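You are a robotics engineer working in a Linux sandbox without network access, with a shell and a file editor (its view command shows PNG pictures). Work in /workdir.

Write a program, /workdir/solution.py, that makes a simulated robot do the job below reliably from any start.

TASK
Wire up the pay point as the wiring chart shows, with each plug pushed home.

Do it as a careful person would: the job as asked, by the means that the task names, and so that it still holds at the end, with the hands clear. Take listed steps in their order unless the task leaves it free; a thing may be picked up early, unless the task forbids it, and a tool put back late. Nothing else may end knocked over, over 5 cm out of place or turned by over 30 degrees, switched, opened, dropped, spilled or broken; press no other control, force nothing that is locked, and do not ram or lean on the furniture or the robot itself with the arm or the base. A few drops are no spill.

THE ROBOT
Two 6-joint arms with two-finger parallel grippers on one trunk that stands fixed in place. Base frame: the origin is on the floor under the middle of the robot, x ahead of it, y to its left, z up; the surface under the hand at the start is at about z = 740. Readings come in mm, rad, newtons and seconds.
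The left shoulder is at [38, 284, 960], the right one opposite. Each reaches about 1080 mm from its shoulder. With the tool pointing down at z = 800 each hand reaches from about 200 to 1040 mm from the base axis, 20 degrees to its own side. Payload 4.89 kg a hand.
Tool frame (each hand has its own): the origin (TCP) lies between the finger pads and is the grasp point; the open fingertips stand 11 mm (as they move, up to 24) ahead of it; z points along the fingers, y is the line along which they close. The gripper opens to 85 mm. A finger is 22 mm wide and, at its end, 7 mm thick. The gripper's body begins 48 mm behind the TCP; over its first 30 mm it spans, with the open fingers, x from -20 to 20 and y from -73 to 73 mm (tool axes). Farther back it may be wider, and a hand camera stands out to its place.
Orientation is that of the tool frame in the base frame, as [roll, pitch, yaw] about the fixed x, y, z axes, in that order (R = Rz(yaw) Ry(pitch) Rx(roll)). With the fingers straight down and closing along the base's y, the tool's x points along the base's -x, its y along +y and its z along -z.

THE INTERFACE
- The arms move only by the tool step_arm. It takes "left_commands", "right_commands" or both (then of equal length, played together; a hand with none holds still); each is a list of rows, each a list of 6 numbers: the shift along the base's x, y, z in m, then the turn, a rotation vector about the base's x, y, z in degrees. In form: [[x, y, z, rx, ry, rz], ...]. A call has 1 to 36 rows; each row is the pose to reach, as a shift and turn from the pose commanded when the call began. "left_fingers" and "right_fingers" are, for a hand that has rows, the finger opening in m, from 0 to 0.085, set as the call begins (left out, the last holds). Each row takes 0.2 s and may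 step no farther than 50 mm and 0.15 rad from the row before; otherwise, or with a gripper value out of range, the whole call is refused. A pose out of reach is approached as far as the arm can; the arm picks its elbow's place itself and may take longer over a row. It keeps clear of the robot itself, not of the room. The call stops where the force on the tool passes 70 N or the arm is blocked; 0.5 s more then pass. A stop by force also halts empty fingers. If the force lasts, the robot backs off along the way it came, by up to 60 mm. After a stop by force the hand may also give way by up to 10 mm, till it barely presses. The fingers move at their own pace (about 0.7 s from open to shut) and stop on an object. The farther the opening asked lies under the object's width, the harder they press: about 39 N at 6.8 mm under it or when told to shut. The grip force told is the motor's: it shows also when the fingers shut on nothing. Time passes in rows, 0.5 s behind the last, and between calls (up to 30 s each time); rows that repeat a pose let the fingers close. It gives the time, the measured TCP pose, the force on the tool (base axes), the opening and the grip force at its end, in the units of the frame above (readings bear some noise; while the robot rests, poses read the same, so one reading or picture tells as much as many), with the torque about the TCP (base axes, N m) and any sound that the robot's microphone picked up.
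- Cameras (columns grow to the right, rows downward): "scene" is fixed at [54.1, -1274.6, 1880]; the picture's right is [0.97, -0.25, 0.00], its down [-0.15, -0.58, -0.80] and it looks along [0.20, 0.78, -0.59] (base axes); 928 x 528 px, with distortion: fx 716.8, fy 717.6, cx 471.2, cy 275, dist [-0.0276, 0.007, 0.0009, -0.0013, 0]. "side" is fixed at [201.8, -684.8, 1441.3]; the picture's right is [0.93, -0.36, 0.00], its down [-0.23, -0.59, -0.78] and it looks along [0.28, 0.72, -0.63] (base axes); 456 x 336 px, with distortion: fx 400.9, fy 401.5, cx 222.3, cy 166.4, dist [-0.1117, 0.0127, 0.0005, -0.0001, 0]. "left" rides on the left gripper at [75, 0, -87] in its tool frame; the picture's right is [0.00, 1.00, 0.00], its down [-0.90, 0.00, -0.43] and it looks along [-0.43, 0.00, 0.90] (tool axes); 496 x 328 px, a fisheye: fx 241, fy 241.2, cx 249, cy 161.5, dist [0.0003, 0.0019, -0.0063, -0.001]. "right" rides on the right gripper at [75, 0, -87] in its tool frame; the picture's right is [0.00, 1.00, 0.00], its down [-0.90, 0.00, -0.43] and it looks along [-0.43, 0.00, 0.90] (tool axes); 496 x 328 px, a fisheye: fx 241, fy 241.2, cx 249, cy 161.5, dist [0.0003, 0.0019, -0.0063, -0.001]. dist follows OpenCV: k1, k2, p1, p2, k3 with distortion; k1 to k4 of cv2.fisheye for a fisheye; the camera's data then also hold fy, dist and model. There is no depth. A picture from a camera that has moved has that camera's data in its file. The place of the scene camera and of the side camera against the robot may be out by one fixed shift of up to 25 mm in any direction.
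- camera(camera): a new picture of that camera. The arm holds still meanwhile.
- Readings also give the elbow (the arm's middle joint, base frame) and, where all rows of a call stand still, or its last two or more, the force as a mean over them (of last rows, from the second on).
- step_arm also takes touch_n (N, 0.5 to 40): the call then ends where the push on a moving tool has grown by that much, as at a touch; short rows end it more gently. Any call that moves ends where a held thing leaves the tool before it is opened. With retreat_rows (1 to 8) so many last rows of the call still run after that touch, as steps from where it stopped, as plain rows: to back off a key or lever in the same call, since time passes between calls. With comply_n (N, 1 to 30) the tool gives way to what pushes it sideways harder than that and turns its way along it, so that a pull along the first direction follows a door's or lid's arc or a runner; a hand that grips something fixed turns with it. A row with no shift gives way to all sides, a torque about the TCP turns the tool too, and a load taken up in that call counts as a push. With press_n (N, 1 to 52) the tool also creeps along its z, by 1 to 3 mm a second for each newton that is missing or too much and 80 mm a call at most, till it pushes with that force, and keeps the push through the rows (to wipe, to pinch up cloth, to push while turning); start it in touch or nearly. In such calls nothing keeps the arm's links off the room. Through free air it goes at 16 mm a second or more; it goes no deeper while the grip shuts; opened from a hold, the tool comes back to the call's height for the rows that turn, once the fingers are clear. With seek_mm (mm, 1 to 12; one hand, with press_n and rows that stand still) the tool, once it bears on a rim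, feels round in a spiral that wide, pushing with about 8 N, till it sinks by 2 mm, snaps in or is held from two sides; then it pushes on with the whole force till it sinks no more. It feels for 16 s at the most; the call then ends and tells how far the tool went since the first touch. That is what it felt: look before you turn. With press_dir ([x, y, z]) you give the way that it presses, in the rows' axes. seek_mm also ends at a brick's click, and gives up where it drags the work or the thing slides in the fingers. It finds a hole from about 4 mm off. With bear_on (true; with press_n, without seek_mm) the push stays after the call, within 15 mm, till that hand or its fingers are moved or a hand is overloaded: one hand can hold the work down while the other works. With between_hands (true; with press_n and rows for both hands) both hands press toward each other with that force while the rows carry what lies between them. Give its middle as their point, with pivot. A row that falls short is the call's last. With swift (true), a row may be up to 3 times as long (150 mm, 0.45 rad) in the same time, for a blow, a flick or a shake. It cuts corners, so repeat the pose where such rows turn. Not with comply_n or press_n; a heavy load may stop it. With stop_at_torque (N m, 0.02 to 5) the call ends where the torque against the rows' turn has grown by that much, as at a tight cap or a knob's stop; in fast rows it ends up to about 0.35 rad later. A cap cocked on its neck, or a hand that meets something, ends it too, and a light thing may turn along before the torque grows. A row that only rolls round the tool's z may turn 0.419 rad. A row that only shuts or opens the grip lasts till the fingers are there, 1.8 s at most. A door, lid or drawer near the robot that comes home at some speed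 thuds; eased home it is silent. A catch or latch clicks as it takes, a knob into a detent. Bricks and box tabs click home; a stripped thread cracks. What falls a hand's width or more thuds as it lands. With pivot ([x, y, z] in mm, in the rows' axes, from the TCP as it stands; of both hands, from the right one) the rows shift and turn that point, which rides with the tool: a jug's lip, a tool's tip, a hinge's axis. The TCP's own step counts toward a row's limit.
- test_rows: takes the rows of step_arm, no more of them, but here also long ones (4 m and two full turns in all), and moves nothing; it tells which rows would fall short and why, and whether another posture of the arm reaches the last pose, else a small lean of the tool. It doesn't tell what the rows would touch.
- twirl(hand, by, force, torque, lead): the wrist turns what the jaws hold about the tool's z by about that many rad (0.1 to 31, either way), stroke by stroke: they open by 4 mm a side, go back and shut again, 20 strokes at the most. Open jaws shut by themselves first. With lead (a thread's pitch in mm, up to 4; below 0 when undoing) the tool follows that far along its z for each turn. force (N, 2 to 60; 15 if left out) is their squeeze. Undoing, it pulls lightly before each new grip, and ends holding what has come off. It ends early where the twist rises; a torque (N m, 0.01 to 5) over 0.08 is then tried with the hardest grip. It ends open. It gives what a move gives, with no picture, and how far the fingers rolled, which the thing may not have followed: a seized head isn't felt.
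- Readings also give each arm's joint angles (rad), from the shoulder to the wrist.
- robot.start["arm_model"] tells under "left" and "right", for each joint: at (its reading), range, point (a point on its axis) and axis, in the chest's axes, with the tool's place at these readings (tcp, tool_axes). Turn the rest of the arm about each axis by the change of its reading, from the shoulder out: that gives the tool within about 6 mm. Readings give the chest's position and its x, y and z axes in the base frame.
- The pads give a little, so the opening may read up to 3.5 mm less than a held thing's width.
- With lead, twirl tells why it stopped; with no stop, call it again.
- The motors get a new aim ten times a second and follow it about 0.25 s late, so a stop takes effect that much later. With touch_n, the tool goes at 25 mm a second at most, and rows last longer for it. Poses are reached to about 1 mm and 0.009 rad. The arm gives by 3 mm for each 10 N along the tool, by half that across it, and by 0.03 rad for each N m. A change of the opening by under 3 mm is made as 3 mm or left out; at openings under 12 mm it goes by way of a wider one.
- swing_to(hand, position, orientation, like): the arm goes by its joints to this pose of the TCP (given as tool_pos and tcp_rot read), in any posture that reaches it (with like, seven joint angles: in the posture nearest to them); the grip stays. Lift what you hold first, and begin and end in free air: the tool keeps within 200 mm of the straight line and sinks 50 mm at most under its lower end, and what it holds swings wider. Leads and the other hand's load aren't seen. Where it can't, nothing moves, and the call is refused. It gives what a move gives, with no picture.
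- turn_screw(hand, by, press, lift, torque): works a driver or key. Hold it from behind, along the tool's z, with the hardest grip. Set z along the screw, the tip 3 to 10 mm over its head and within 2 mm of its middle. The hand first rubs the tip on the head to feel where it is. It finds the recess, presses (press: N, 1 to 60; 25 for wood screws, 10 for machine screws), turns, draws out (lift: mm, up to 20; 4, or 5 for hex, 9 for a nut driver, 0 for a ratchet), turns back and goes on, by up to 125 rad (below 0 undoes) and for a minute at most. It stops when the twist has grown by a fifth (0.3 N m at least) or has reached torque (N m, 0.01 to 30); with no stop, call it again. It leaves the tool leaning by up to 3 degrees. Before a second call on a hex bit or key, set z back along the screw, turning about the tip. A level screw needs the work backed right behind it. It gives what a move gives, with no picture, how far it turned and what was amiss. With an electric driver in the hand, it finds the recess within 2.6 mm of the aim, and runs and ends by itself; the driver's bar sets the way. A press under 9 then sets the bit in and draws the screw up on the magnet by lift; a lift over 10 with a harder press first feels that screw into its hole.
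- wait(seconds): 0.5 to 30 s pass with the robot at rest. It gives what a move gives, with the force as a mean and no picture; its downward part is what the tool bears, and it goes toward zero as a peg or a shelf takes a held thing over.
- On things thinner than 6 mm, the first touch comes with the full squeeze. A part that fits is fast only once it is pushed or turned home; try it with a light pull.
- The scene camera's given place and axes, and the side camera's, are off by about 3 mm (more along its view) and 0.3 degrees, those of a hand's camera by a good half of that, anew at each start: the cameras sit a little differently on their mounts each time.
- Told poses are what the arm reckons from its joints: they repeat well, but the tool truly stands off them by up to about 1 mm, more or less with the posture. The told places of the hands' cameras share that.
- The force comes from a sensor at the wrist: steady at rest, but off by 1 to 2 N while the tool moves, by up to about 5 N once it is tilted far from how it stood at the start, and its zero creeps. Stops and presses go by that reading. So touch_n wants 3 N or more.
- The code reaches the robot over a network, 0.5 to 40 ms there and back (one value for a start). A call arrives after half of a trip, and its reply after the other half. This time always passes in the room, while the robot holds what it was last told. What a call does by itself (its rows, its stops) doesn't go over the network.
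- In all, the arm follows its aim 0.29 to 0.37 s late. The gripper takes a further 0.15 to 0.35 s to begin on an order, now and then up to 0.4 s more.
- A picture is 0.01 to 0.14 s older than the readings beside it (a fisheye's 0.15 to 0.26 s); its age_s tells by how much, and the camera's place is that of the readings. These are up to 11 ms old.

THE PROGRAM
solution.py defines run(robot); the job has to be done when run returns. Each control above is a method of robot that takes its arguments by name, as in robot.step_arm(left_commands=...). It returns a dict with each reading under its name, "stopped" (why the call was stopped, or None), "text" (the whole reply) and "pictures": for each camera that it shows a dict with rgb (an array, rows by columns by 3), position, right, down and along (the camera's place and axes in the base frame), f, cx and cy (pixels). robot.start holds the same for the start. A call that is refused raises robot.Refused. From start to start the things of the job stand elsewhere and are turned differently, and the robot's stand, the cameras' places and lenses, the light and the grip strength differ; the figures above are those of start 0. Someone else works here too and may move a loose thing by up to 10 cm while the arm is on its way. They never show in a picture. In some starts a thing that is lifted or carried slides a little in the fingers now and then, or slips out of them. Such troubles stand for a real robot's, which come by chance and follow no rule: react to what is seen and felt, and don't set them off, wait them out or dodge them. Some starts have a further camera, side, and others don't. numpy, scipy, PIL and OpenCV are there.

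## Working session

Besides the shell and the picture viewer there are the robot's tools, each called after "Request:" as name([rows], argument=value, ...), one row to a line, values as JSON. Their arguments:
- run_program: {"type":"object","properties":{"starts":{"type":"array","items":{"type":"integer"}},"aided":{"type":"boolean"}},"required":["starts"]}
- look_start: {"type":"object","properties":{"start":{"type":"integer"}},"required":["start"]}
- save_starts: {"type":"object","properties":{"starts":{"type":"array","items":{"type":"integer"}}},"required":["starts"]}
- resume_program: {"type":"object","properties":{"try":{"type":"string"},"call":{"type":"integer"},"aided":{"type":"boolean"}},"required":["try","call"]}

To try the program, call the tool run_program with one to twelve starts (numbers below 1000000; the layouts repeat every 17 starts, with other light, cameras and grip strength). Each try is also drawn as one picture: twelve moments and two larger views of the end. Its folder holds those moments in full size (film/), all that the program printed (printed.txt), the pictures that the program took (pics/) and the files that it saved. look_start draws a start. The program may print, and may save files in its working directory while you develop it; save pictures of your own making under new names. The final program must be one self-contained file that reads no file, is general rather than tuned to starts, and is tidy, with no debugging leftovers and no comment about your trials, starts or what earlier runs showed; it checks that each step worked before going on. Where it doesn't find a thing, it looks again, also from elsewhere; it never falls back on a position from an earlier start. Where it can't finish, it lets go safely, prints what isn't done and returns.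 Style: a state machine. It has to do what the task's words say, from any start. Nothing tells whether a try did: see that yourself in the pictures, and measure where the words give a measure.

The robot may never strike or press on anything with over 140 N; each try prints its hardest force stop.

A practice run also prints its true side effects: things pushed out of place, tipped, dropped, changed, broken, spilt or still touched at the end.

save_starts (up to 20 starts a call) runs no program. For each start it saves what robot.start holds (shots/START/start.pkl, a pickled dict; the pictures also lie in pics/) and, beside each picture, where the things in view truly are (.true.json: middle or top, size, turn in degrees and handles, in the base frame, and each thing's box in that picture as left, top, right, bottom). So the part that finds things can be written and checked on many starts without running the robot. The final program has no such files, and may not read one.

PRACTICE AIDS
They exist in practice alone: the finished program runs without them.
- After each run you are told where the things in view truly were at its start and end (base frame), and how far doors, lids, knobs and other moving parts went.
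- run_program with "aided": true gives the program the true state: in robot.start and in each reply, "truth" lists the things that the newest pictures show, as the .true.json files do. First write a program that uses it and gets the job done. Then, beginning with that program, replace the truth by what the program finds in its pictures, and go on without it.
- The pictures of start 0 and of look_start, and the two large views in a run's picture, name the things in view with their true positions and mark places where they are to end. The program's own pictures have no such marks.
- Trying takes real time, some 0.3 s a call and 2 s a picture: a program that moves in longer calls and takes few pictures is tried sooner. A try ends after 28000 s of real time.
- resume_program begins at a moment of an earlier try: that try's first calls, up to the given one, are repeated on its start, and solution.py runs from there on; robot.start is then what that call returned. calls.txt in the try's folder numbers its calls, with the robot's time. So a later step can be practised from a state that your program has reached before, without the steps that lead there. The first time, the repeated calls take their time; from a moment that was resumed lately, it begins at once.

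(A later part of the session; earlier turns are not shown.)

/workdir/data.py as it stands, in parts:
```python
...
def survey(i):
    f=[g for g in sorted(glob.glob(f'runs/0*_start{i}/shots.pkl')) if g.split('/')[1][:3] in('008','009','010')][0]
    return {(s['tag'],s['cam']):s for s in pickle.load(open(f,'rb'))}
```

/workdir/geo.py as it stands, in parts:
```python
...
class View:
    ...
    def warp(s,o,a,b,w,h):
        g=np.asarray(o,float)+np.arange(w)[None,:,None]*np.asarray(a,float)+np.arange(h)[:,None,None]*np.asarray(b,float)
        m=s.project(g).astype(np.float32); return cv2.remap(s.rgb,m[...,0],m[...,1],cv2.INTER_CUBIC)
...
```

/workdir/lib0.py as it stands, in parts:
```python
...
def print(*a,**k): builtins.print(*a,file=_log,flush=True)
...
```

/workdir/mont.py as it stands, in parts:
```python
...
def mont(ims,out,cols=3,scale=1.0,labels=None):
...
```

View /workdir/v/a.png

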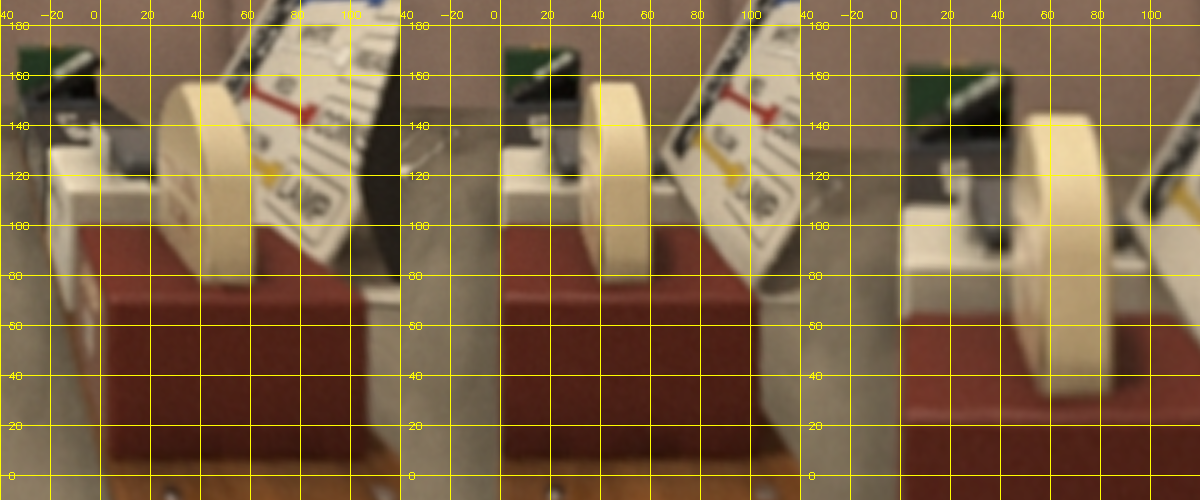

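```bash
cd /workdir && ls -la && cat lib0.py geo.py data.py cal.py unit.py mont.py
```

```text
total 80
drwxr-xr-x  7 agent agent 4096 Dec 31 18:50 .
drwxr-xr-x 22 root  root  4096 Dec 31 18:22 ..
-rw-r--r--  1 agent agent 1739 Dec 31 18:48 cal.py
-rw-r--r--  1 agent agent  237 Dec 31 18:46 data.py
-rw-r--r--  1 agent agent 1124 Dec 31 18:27 e1.py
-rw-r--r--  1 agent agent 2245 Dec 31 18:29 e2.py
-rw-r--r--  1 agent agent  605 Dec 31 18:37 e3.py
-rw-r--r--  1 agent agent  604 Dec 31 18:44 e4.py
-rw-r--r--  1 agent agent  719 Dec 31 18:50 e5.py
-rw-r--r--  1 agent agent 2072 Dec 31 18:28 geo.py
-rw-r--r--  1 agent agent 3734 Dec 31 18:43 lib0.py
-rw-r--r--  1 agent agent  630 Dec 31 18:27 mont.py
drwxr-xr-x  2 agent agent 4096 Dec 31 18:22 pics
drwxr-xr-x 26 agent agent 4096 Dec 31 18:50 runs
drwxr-xr-x 19 agent agent 4096 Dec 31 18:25 shots
-rw-r--r--  1 agent agent 4453 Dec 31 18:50 solution.py
drwxr-xr-x  3 agent agent 4096 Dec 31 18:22 start0
-rw-r--r--  1 agent agent 2935 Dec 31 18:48 unit.py
drwxr-xr-x  2 agent agent 4096 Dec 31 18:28 v
import numpy as np, cv2, pickle, time
from scipy.spatial.transform import Rotation as Rot
def rpy(a): return Rot.from_euler('xyz', a).as_matrix()
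DOWN=np.array([[-1.,0,0],[0,1,0],[0,0,-1]])
def tool(yaw=0., tilt=0., roll=0.):
    """yaw: heading of the side away from the camera; tilt: fingers swung toward that heading (deg)"""
    return Rot.from_euler('z',yaw,degrees=True).as_matrix()@Rot.from_euler('x',roll,degrees=True).as_matrix()@Rot.from_euler('y',-tilt,degrees=True).as_matrix()@DOWN
class Bot:
    def __init__(s,robot):
        s.r=robot; s.last=robot.start; s.n=0; s.shots=[]
    def pos(s,h): return np.array(s.last[h+'_tool_pos'],float)
    def rot(s,h): return rpy(s.last[h+'_tcp_rot'])
    def call(s,name,**k):
        t=time.time(); s.last=getattr(s.r,name)(**k); s.dt=time.time()-t
        if s.last.get('stopped'): print('STOPPED',name,s.last['stopped'])
        return s.last
    def move(s,h,p,R=None,fingers=None,step=40.,astep=0.13,hold=1,**k):
        p0,R0=s.pos(h),s.rot(h)
        d=np.array(p,float)-p0
        rv=np.zeros(3) if R is None else Rot.from_matrix(R@R0.T).as_rotvec()
        n=int(max(1,np.ceil(np.linalg.norm(d)/step),np.ceil(np.linalg.norm(rv)/astep)))
        if n+hold>36:
            s.move(h,p0+d/2,Rot.from_rotvec(rv/2).as_matrix()@R0,fingers,step,astep,0,**k)
            return s.move(h,p,R,fingers,step,astep,hold,**k)
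        rows=[[*(d*min(i,n)/n/1000),*np.degrees(rv*min(i,n)/n)] for i in range(1,n+1+hold)]
        rows=[[float(x) for x in r] for r in rows]
        a={h+'_commands':rows}
        if fingers is not None: a[h+'_fingers']=fingers/1000
        return s.call('step_arm',**a,**k)
    def shot(s,cam,tag=''):
        t=time.time(); r=s.r.camera(camera=cam); s.dt=time.time()-t; p=dict(r['pictures'][cam]); p['tag']=tag; p['cam']=cam; p['truth']=r.get('truth')
        p['read']={k:v for k,v in s.last.items() if k not in('pictures','text')}
        s.shots.append(p); return p
    def save(s,name='shots.pkl'): pickle.dump(s.shots,open(name,'wb'))
    def say(s,h,tag=''):
        l=s.last; print(tag,'t',l['t'],'pos',l[h+'_tool_pos'],'rot',l[h+'_tcp_rot'],'F',l[h+'_force'],'T',l[h+'_wrist_torque'],'w',l[h+'_gripper_width'],'g',l[h+'_grip_force'],'real %.1f'%s.dt)
def head(t): return ' / '.join(l for l in t.split('\n') if not l.startswith(('t:','left_','right_','chest','left joints','right joints')))
def plugs(b,name,cam='scene'):
    return [(t['centre'],t['yaw'],t['tilt']) for t in b.r.camera(camera=cam)['truth'] if t['name']==name]
def U(yaw): return np.array([np.cos(np.radians(yaw)),np.sin(np.radians(yaw)),0])
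import builtins
_log=open('log.txt','w')
def print(*a,**k): builtins.print(*a,file=_log,flush=True)
def tp(b,name): return [(t['centre'],t['yaw'],t['tilt']) for t in b.last['truth'] if t['name']==name and t['centre'][2]>760]
def rel(b,h,d,n=1,hold=2,name='white plug',**k):
    rows=[[*(np.array(d)*min(i,n)/n/1000).tolist(),0,0,0] for i in range(1,n+1+hold)]
    l=b.call('step_arm',**{h+'_commands':rows},**k); print(d,l[h+'_tool_pos'],np.round(np.degrees(Rot.from_matrix(b.rot(h)@DOWN.T).as_rotvec()),1),'F',l[h+'_force'],'w',l[h+'_gripper_width'],head(l['text'])[:50],tp(b,name))
def both(b,tg,step=45.,astep=0.14,hold=2):
    D={};n=1
    for h,(p,R) in tg.items():
        d=np.array(p,float)-b.pos(h); rv=Rot.from_matrix(R@b.rot(h).T).as_rotvec(); D[h]=(d,rv)
        n=int(max(n,np.ceil(np.linalg.norm(d)/step),np.ceil(np.linalg.norm(rv)/astep)))
    a={h+'_commands':[[float(x) for x in [*(d*min(i,n)/n/1000),*np.degrees(rv*min(i,n)/n)]] for i in range(1,n+1+hold)] for h,(d,rv) in D.items()}
    l=b.call('step_arm',**a); print(l['left_tool_pos'],l['right_tool_pos'],l['left_joint angles'],l['right_joint angles'],head(l['text']))
import numpy as np, cv2
class View:
    def __init__(s,p):
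        s.rgb=p['rgb']; s.o=np.array(p['position'],float)
        A=np.array([p['right'],p['down'],p['along']],float); u,_,vt=np.linalg.svd(A); s.A=u@vt
        s.fx=p['f']; s.fy=p.get('fy',p['f']); s.cx=p['cx']; s.cy=p['cy']; s.k=np.array(p.get('dist',[0]*5),float); s.fish=p.get('model')=='fisheye'
    def project(s,P):
        q=(np.asarray(P,float)-s.o)@s.A.T; x,y,z=q[...,0],q[...,1],q[...,2]; k=s.k
        if s.fish:
            r=np.hypot(x,y)+1e-9; t=np.arctan2(r,z); t2=t*t; d=t*(1+t2*(k[0]+t2*(k[1]+t2*(k[2]+t2*k[3]))))/r
            return np.stack([s.fx*x*d+s.cx,s.fy*y*d+s.cy],-1)
        x=x/z;y=y/z;r2=x*x+y*y;d=1+r2*(k[0]+r2*(k[1]+r2*k[4]))
        return np.stack([s.fx*(x*d+2*k[2]*x*y+k[3]*(r2+2*x*x))+s.cx,s.fy*(y*d+k[2]*(r2+2*y*y)+2*k[3]*x*y)+s.cy],-1)
    def ray(s,uv):
        uv=np.asarray(uv,float); x=(uv[...,0]-s.cx)/s.fx; y=(uv[...,1]-s.cy)/s.fy; k=s.k
        if s.fish:
            r=np.hypot(x,y)+1e-9; t=r
            for _ in range(8):
                t2=t*t; t=r/(1+t2*(k[0]+t2*(k[1]+t2*(k[2]+t2*k[3]))))
            d=np.stack([x/r*np.sin(t),y/r*np.sin(t),np.cos(t)],-1)
        else:
            x0,y0=x,y
            for _ in range(8):
                r2=x*x+y*y;d=1+r2*(k[0]+r2*(k[1]+r2*k[4])); x,y=(x0-2*k[2]*x*y-k[3]*(r2+2*x*x))/d,(y0-k[2]*(r2+2*y*y)-2*k[3]*x*y)/d
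            d=np.stack([x,y,np.ones_like(x)],-1); d/=np.linalg.norm(d,axis=-1,keepdims=True)
        return d@s.A
    def on_plane(s,uv,p0,n):
        d=s.ray(uv); t=((np.asarray(p0)-s.o)@n)/(d@n); return s.o+d*t[...,None]
    def warp(s,o,a,b,w,h):
        g=np.asarray(o,float)+np.arange(w)[None,:,None]*np.asarray(a,float)+np.arange(h)[:,None,None]*np.asarray(b,float)
        m=s.project(g).astype(np.float32); return cv2.remap(s.rgb,m[...,0],m[...,1],cv2.INTER_CUBIC)
def tri(vs,uvs):
    A=np.zeros((3,3));b=np.zeros(3)
    for v,uv in zip(vs,uvs):
        d=v.ray(uv);M=np.eye(3)-np.outer(d,d);A+=M;b+=M@v.o
    P=np.linalg.solve(A,b); return P,[np.round(v.project(P)-uv,1) for v,uv in zip(vs,uvs)]
import pickle,glob,json,numpy as np
def survey(i):
    f=[g for g in sorted(glob.glob(f'runs/0*_start{i}/shots.pkl')) if g.split('/')[1][:3] in('008','009','010')][0]
    return {(s['tag'],s['cam']):s for s in pickle.load(open(f,'rb'))}
from geo import *; from data import *
from scipy.spatial.transform import Rotation as Rot
from scipy import ndimage as ndi
from scipy.optimize import least_squares
LENS_AXES=np.array([[0,1,0],[-0.9029,0,-0.4299],[-0.4299,0,0.9029]])
def toolview(s,t):
    return View(dict(s,position=t,right=LENS_AXES[0],down=LENS_AXES[1],along=LENS_AXES[2]))
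def edges(zt=11,a=11,zc=8.3):
    P=[];N=[];I=[]
    for sg in (1,-1):
        for y in np.linspace(44,48,4): P.append([a,sg*y,zc]);N.append([0,0,1]);I.append(0)
        for x in np.linspace(-6,6,7): P.append([x,sg*42.5,zt]);N.append([0,-sg,0]);I.append(1)
        for z in np.linspace(-20,4,7): P.append([-a,sg*42.5,z]);N.append([0,-sg,0]);I.append(2)
    return np.array(P,float),np.array(N,float),np.array(I)
def calib(s,**k):
    P,N,I=edges(**k); g=ndi.gaussian_filter(s['rgb'].astype(float).mean(2),0.7); t=np.array([75,0,-87.5])
    for it in range(3):
        v=toolview(s,t); u=v.project(P); n=v.project(P+N)-u; n/=np.linalg.norm(n,axis=1)[:,None]
        d=np.arange(-9,9.01,.25) if it==0 else np.arange(-4,4.01,.25); q=u[:,None]+d[None,:,None]*n[:,None]
        pr=ndi.map_coordinates(g,[q[...,1],q[...,0]],order=3); gr=np.gradient(pr,axis=1); w=np.clip(gr-0.6*gr.max(1,keepdims=True),0,None); off=(w*d).sum(1)/w.sum(1); hit=u+off[:,None]*n
        f=lambda t:((toolview(s,t).project(P)-hit)*n).sum(1)
        t=least_squares(f,t,loss='soft_l1',f_scale=.5).x
    r=f(t); return t,[r[I==j].mean() for j in range(3)],r.std()
if __name__=='__main__':
    T=[]
    for i in range(17):
        S=survey(i)
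        for c in ('left','right'):
            t,r,sd=calib(S['chart',c]); T.append([*t,*r,sd])
    T=np.array(T); print(T.round(2)[:12]); print(T.mean(0).round(2),T.std(0).round(2))
from cal import *
def chroma(rgb,blur=.7):
    L=np.log(cv2.GaussianBlur(rgb.astype('f4'),(0,0),blur)+6); return np.stack([L[...,0]-L[...,1],L[...,2]-L[...,1],L[...,1]],-1)
def plank(views):
    pts=[]
    for v in views:
        im=v.warp([700,620,750],[0,-2,0],[-2,0,0],620,200); f=chroma(im); seen=im.max(2)>12
        ref=np.median(f[130:200][seen[130:200]],0); f-=ref
        m=(f[...,0]>.17)&(f[...,1]<-.15)&(f[...,2]<-.1)&(f[...,1]>-.9)
        m=cv2.morphologyEx(m.astype('u1'),cv2.MORPH_OPEN,np.ones((2,9),'u1'))>0
        e=m[:-1]&~m[1:]; r,c=np.nonzero(e); pts.append(np.c_[700-2*r-1,620-2*c])
    p=np.vstack(pts).astype(float); best=(0,)
    for a in np.radians(np.arange(-20,20.1,.25)):
        d=p@[np.cos(a),np.sin(a)]; h,e=np.histogram(d,np.arange(250,750,1.)); h=np.convolve(h,np.ones(5),'same')
        if h.max()>best[0]: best=(h.max(),a,e[h.argmax()]+.5)
    n,a,d=best; k=np.abs(p@[np.cos(a),np.sin(a)]-d)<4; s=p[k]@[-np.sin(a),np.cos(a)]
    return n,np.degrees(a),d,np.percentile(s,[0.5,99.5])
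def tmpl(flat,res=.5):
    y,x=np.mgrid[-6.5:6.6:res,-8.5:8.6:res]
    sd=np.maximum(abs(x)-4.8,abs(y)-1.9) if flat else np.hypot(x,y)-2.9
    return (1/(1+np.exp(-sd/.55))).astype('f4')
def hole(v,P,flat,span=(12,8),res=.5):
    w=int((span[0]+8.5)/res); h=int((span[1]+6.5)/res)
    im=v.warp(P+np.array([0,w*res,h*res]),[0,-res,0],[0,0,-res],2*w+1,2*h+1).astype('f4').mean(2)
    c=cv2.matchTemplate(im,tmpl(flat,res),cv2.TM_CCOEFF_NORMED); r,k=np.unravel_index(c[1:-1,1:-1].argmax(),c[1:-1,1:-1].shape); r+=1;k+=1
    sub=lambda a,b,d:.5*(a-d)/(a-2*b+d)
    dy=(k+sub(*c[r,k-1:k+2])-(c.shape[1]-1)/2)*res; dz=(r+sub(*c[r-1:r+2,k])-(c.shape[0]-1)/2)*res
    return P+[0,-dy,-dz],c[r,k]
def calview(s,t):
    r=s['read']; c=s['cam']; R=Rot.from_euler('xyz',r[c+'_tcp_rot']).as_matrix(); p=np.array(r[c+'_tool_pos']); A=LENS_AXES@R.T
    return View(dict(s,position=p+R@t,right=A[0],down=A[1],along=A[2]))
OFF=[315,180,66,22,-22,-66,-185,-320]; FLAT=[0,1,1,1,0,0,1,0]
if __name__=='__main__':
  np.set_printoptions(suppress=True,linewidth=200)
  for i in range(17):
    S=survey(i); n,a,d,s=plank([View(S['top',c]) for c in('left','right')]); print(i,n,a,d,s,s[1]-s[0],s.mean())
    x=d+6; y=s.mean()
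    for mode in (0,1):
      out=[]
      for c in ('left','right'):
        t=calib(S['chart',c])[0]; V=[View(S[k,c]) if mode==0 else calview(S[k,c],t) for k in('front','front2','front3')]
        for j in (range(4) if c=='left' else range(4,8)):
            P=np.array([x,y+OFF[j],784.]); H=[(v,*hole(v,P,FLAT[j],(25,10))) for v in V if abs(v.o[1]-P[1])<230]; H=[h for h in H if h[2]>.7]
            if len(H)<2 or np.ptp([h[0].o[1] for h in H])<60: out.append(np.full(3,np.nan)); continue
            out.append(tri([h[0] for h in H],[h[0].project(h[1]) for h in H])[0])
      out=np.array(out); print('   x',out[:,0].round(1),'z',(out[:,2]-780).round(1),'y',(out[:,1]-np.nanmean(out[2:6,1]-OFF[2:6])).round(1))
import sys,cv2,numpy as np,pickle
def mont(ims,out,cols=3,scale=1.0,labels=None):
    h=max(i.shape[0] for i in ims); w=max(i.shape[1] for i in ims)
    L=[]
    for k,i in enumerate(ims):
        o=np.zeros((h,w,3),np.uint8); o[:i.shape[0],:i.shape[1]]=i if i.ndim==3 else i[...,None]
        if scale!=1: o=cv2.resize(o,None,fx=scale,fy=scale,interpolation=cv2.INTER_CUBIC if scale>1 else cv2.INTER_AREA)
        if labels: cv2.putText(o,str(labels[k]),(4,16),0,0.5,(0,255,255),1)
        L.append(o)
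    while len(L)%cols: L.append(L[0]*0)
    cv2.imwrite(out,np.vstack([np.hstack(L[r:r+cols]) for r in range(0,len(L),cols)]))
```

View /workdir/start0/pics/000_scene.png

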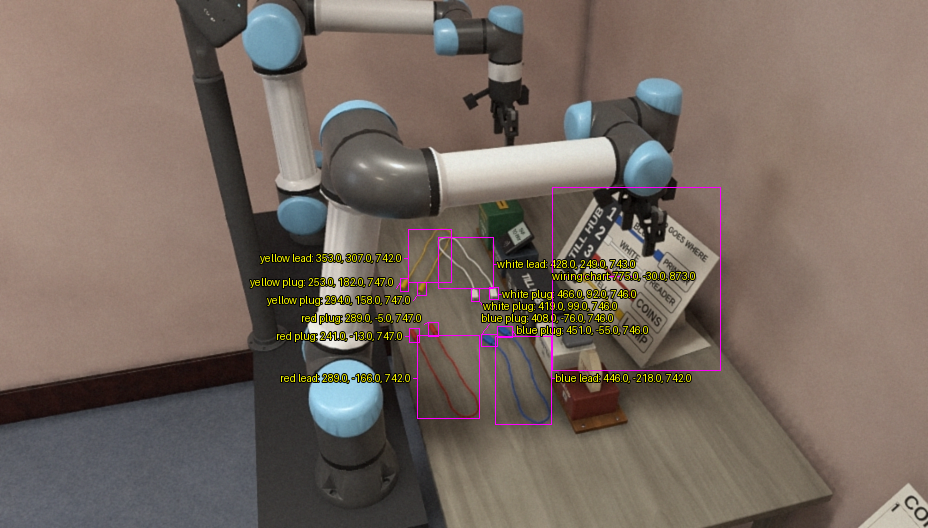

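```bash
cd /workdir && cat e2.py e3.py e4.py && cat > t1.py <<'E'
from geo import *; from data import *; from mont import mont
S=survey(1)
mont([S[k,c]['rgb'][...,::-1] for k in('top','chart','front') for c in('left','right')],'v/a.png',2,1.5)
ims=[]
for i in range(17):
    S=survey(i); L=View(S['top','left']).warp([640,480,746],[0,-1.5,0],[-1.5,0,0],640,310); R=View(S['top','right']).warp([640,480,746],[0,-1.5,0],[-1.5,0,0],640,310)
    L[:,320:]=R[:,320:]; ims.append(L[...,::-1])
mont(ims[:9],'v/b.png',3,1,list(range(9))); mont(ims[9:],'v/c.png',3,1,list(range(9,17)))
print(S['top','left']['truth'][:3]); print({k:v for k,v in S['top','left'].items() if k not in('rgb','truth')})
E
python t1.py
```

```text
def run(robot):
    b=Bot(robot); h='left'
    b.move('left',[400,100,1000],tool(-90,0),fingers=36); b.say('left')
    b.move('right',[400,-200,1090],tool(90,0)); b.move('right',[400,-70,1075],tool(90,60)); b.say('right')
    b.shot('right','w36')
    b.move('left',[400,100,1000],tool(-90,0),fingers=16,hold=5); b.shot('right','w16');b.say('left')
    b.move('left',[400,100,1000],tool(0,0)); b.shot('right','side')
    b.move('right',[400,-250,1075],tool(90,0)); b.move('right',[350,-450,1100],tool(0,0))
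    for w in (16,36):
        b.move(h,[350,100,790],tool(-98,0),fingers=w,hold=4)
        b.move(h,[350,100,750],touch_n=4); b.say(h,'touch w%d'%w); print(head(b.last['text']))
        b.move(h,[350,100,790])
    b.move(h,[350,100,790],tool(-98,15),fingers=16,hold=4)
    b.move(h,[350,100,750],touch_n=4); b.say(h,'touch tilt'); print(head(b.last['text']))
    b.move(h,[350,100,820],fingers=36)
    R=tool(-98,15); tip=np.array([419,99,744.0]); p=tip-23.8*R[:,2]
    b.move(h,p+[0,0,40],R); b.shot(h,'over'); b.move(h,p,R,step=15); b.say(h,'down'); b.shot(h,'down')
    b.move(h,p,R,fingers=0,hold=5); b.say(h,'shut'); b.shot(h,'shut')
    pg,Rg=b.pos(h),b.rot(h)
    loc=Rg.T@(np.array([419,99,746.])-pg)
    b.move(h,p+[0,0,50],R,step=15); b.say(h,'up'); b.shot(h,'up'); print([t for t in b.shots[-1]['truth'] if t['name']=='white plug'])
    R=tool(0,15); sock=np.array([498.5,20,784.])
    q=sock-[23+25,0,0]-R@loc
    b.move(h,q,R,step=20,astep=0.1); b.say(h,'front'); b.shot(h,'front'); print([t for t in b.shots[-1]['truth'] if t['name']=='white plug'])
    b.move(h,q+[20,0,0],R,step=10); b.say(h,'front'); b.shot(h,'front5');
    b.move(h,q+[34,0,0],R,step=3,touch_n=4); b.say(h,'touch'); print(head(b.last['text'])); b.shot(h,'touch'); print([t for t in b.shots[-1]['truth'] if t['name']=='white plug'])
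    b.call('step_arm',left_commands=[[0]*6]*5,press_n=30,press_dir=[1,0,0],seek_mm=4); b.say(h,'seek'); print(head(b.last['text'])); b.shot(h,'seek'); print([t for t in b.shots[-1]['truth'] if t['name']=='white plug'])
    b.move(h,b.pos(h),fingers=30,hold=5); b.say(h,'open'); b.shot(h,'open')
    b.move(h,b.pos(h)+[-15,0,60]); b.shot(h,'away'); b.shot('scene')
    b.move('left',[400,200,1000],tool(0,0))
    b.save()
def run(robot):
    b=Bot(robot); h='left'; b.dt=0
    R=tool(0,15)
    for off,kw in [((0.8,0),None),((0,1.0),None),((0,-1.0),None),((1.3,0),None),((2.5,1.5),dict(press_n=9)),((-2,-2),dict(press_n=9,pivot=[29,0,-21])),((-1.5,2),dict(press_n=5))]:
        print('== off',off,kw)
        b.move(h,[465,22+off[0],804.3+off[1]],R,step=8,hold=3)
        rel(b,h,[12,0,0],4,0,touch_n=4)
        if kw:
            rel(b,h,[0,0,0],1,4,press_dir=[1,0,0],seek_mm=4,**kw); print(head(b.last['text']),b.last['t'])
        rel(b,h,[16,0,0],8,0,touch_n=30)
        rel(b,h,[0,0,0],1,2)
        rel(b,h,[-25,0,0],8,1)
def run(robot):
    b=Bot(robot)
    def look(L,R,tag,cams=('left','right')):
        both(b,{'left':L,'right':R})
        for c in cams: b.shot(c,tag)
    look(([345,170,1040],tool(0,0)),([345,-170,1040],tool(0,0)),'top')
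    look(([450,130,1010],tool(0,58)),([450,-130,1010],tool(0,58)),'chart')
    look(([410,240,885],tool(0,33)),([410,-240,885],tool(0,33)),'front')
    look(([410,60,885],tool(0,33)),([410,-275,885],tool(0,33)),'front2')
    look(([410,275,885],tool(0,33)),([410,-60,885],tool(0,33)),'front3')
    look(([345,170,1040],tool(0,0)),([345,-170,1040],tool(0,0)),'top',())
    b.save()
[{'name': 'blue lead', 'centre': [470.0, -353.0, 742.0], 'corners': [[405.0, -454.0, 742.0], [437.0, -467.0, 742.0], [548.0, -240.0, 746.0], [504.0, -220.0, 746.0]], 'top_z': 746.0}, {'name': 'blue plug', 'centre': [513.0, -201.0, 746.0], 'size': [17.0, 12.0, 46.0], 'yaw': -24.0, 'tilt': 90, 'foot_top_z': [740.0, 752.0]}, {'name': 'blue plug', 'centre': [557.0, -220.0, 746.0], 'size': [17.0, 12.0, 46.0], 'yaw': -24.0, 'tilt': 90, 'foot_top_z': [740.0, 752.0]}]
{'position': array([ 269.9,  169.2, 1128.1]), 'right': array([ 0.e+00,  1.e+00, -6.e-04]), 'down': array([9.021e-01, 2.000e-04, 4.314e-01]), 'along': array([ 4.314e-01, -6.000e-04, -9.021e-01]), 'f': 241.0, 'cx': 249.0, 'cy': 161.5, 'fy': 241.2, 'dist': array([ 0.0003,  0.0019, -0.0063, -0.001 ]), 'model': 'fisheye', 'age_s': 0.173, 'tag': 'top', 'cam': 'left', 'read': {'stopped': None, 't': 2.6, 'left_tool_pos': [344.9, 170.2, 1039.7], 'left_tcp_rot': [3.142, 0.0, 3.141], 'left_force': [-0.3, 0.2, 0.7], 'left_mean force': [-0.45, 0.06, 0.05], 'left_wrist_torque': [-0.02, -0.04, -0.01], 'left_gripper_width': 85.2, 'left_grip_force': 0.1, 'left_joint angles': [0.358, -0.307, 0.0, 2.093, 1.785, 1.571, 0.36], 'left_elbow': [-63.0, 459.1, 1364.8], 'right_tool_pos': [344.6, -170.2, 1040.5], 'right_tcp_rot': [-3.141, 0.002, -3.141], 'right_force': [-0.4, 0.4, -0.2], 'right_mean force': [-0.95, 0.52, -0.35], 'right_wrist_torque': [-0.06, -0.06, -0.01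], 'right_gripper_width': 85.2, 'right_grip_force': 0.1, 'right_joint angles': [0.358, -0.309, 0.0, 2.091, 1.784, 1.571, 0.358], 'right_elbow': [-62.8, -458.9, 1365.1], "left joints allow a turn about the tool's z of": [3.316, -2.618], "right joints allow a turn about the tool's z of": [2.618, -3.316], 'chest position': [-0.4, -0.0, 959.8], 'chest axes': [[1.0, 0.0, 0.0001], [0.0, 1.0, 0.0], [-0.0001, 0.0, 1.0]], 'truth': [{'name': 'blue lead', 'centre': [470.0, -353.0, 742.0], 'corners': [[405.0, -454.0, 742.0], [437.0, -467.0, 742.0], [548.0, -240.0, 746.0], [504.0, -220.0, 746.0]], 'top_z': 746.0}, {'name': 'blue plug', 'centre': [513.0, -201.0, 746.0], 'size': [17.0, 12.0, 46.0], 'yaw': -24.0, 'tilt': 90, 'foot_top_z': [740.0, 752.0]}, {'name': 'blue plug', 'centre': [557.0, -220.0, 746.0], 'size': [17.0, 12.0, 46.0], 'yaw': -24.0, 'tilt': 90, 'foot_top_z': [740.0, 752.0]}, {'name': 'white lead', 'centre': [506.0, 174.0, 743.0], 'corners': [[488.0, 286.0, 746.0], [475.0, 56.0, 746.0], [516.0, 30.0, 746.0], [528.0, 284.0, 744.0]], 'top_z': 746.0}, {'name': 'white plug', 'centre': [464.0, 38.0, 746.0], 'size': [17.0, 12.0, 46.0], 'yaw': 147.0, 'tilt': 90, 'foot_top_z': [740.0, 752.0]}, {'name': 'white plug', 'centre': [504.0, 12.0, 746.0], 'size': [17.0, 12.0, 46.0], 'yaw': 147.0, 'tilt': 90, 'foot_top_z': [740.0, 752.0]}, {'name': 'red lead', 'centre': [402.0, -222.0, 742.0], 'corners': [[353.0, -329.0, 742.0], [389.0, -338.0, 742.0], [461.0, -97.0, 747.0], [414.0, -85.0, 747.0]], 'top_z': 747.0}, {'name': 'red plug', 'centre': [420.0, -63.0, 747.0], 'size': [14.0, 14.0, 50.0], 'yaw': -15.0, 'tilt': 90, 'foot_top_z': [740.0, 754.0]}, {'name': 'red plug', 'centre': [467.0, -75.0, 747.0], 'size': [14.0, 14.0, 50.0], 'yaw': -15.0, 'tilt': 90, 'foot_top_z': [740.0, 754.0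]}, {'name': 'yellow lead', 'centre': [482.0, 317.0, 742.0], 'corners': [[443.0, 185.0, 747.0], [490.0, 180.0, 747.0], [511.0, 434.0, 742.0], [479.0, 440.0, 742.0]], 'top_z': 747.0}, {'name': 'yellow plug', 'centre': [440.0, 163.0, 747.0], 'size': [14.0, 14.0, 50.0], 'yaw': 173.0, 'tilt': 90, 'foot_top_z': [740.0, 754.0]}, {'name': 'yellow plug', 'centre': [488.0, 157.0, 747.0], 'size': [14.0, 14.0, 50.0], 'yaw': 173.0, 'tilt': 90, 'foot_top_z': [740.0, 754.0]}]}}
```

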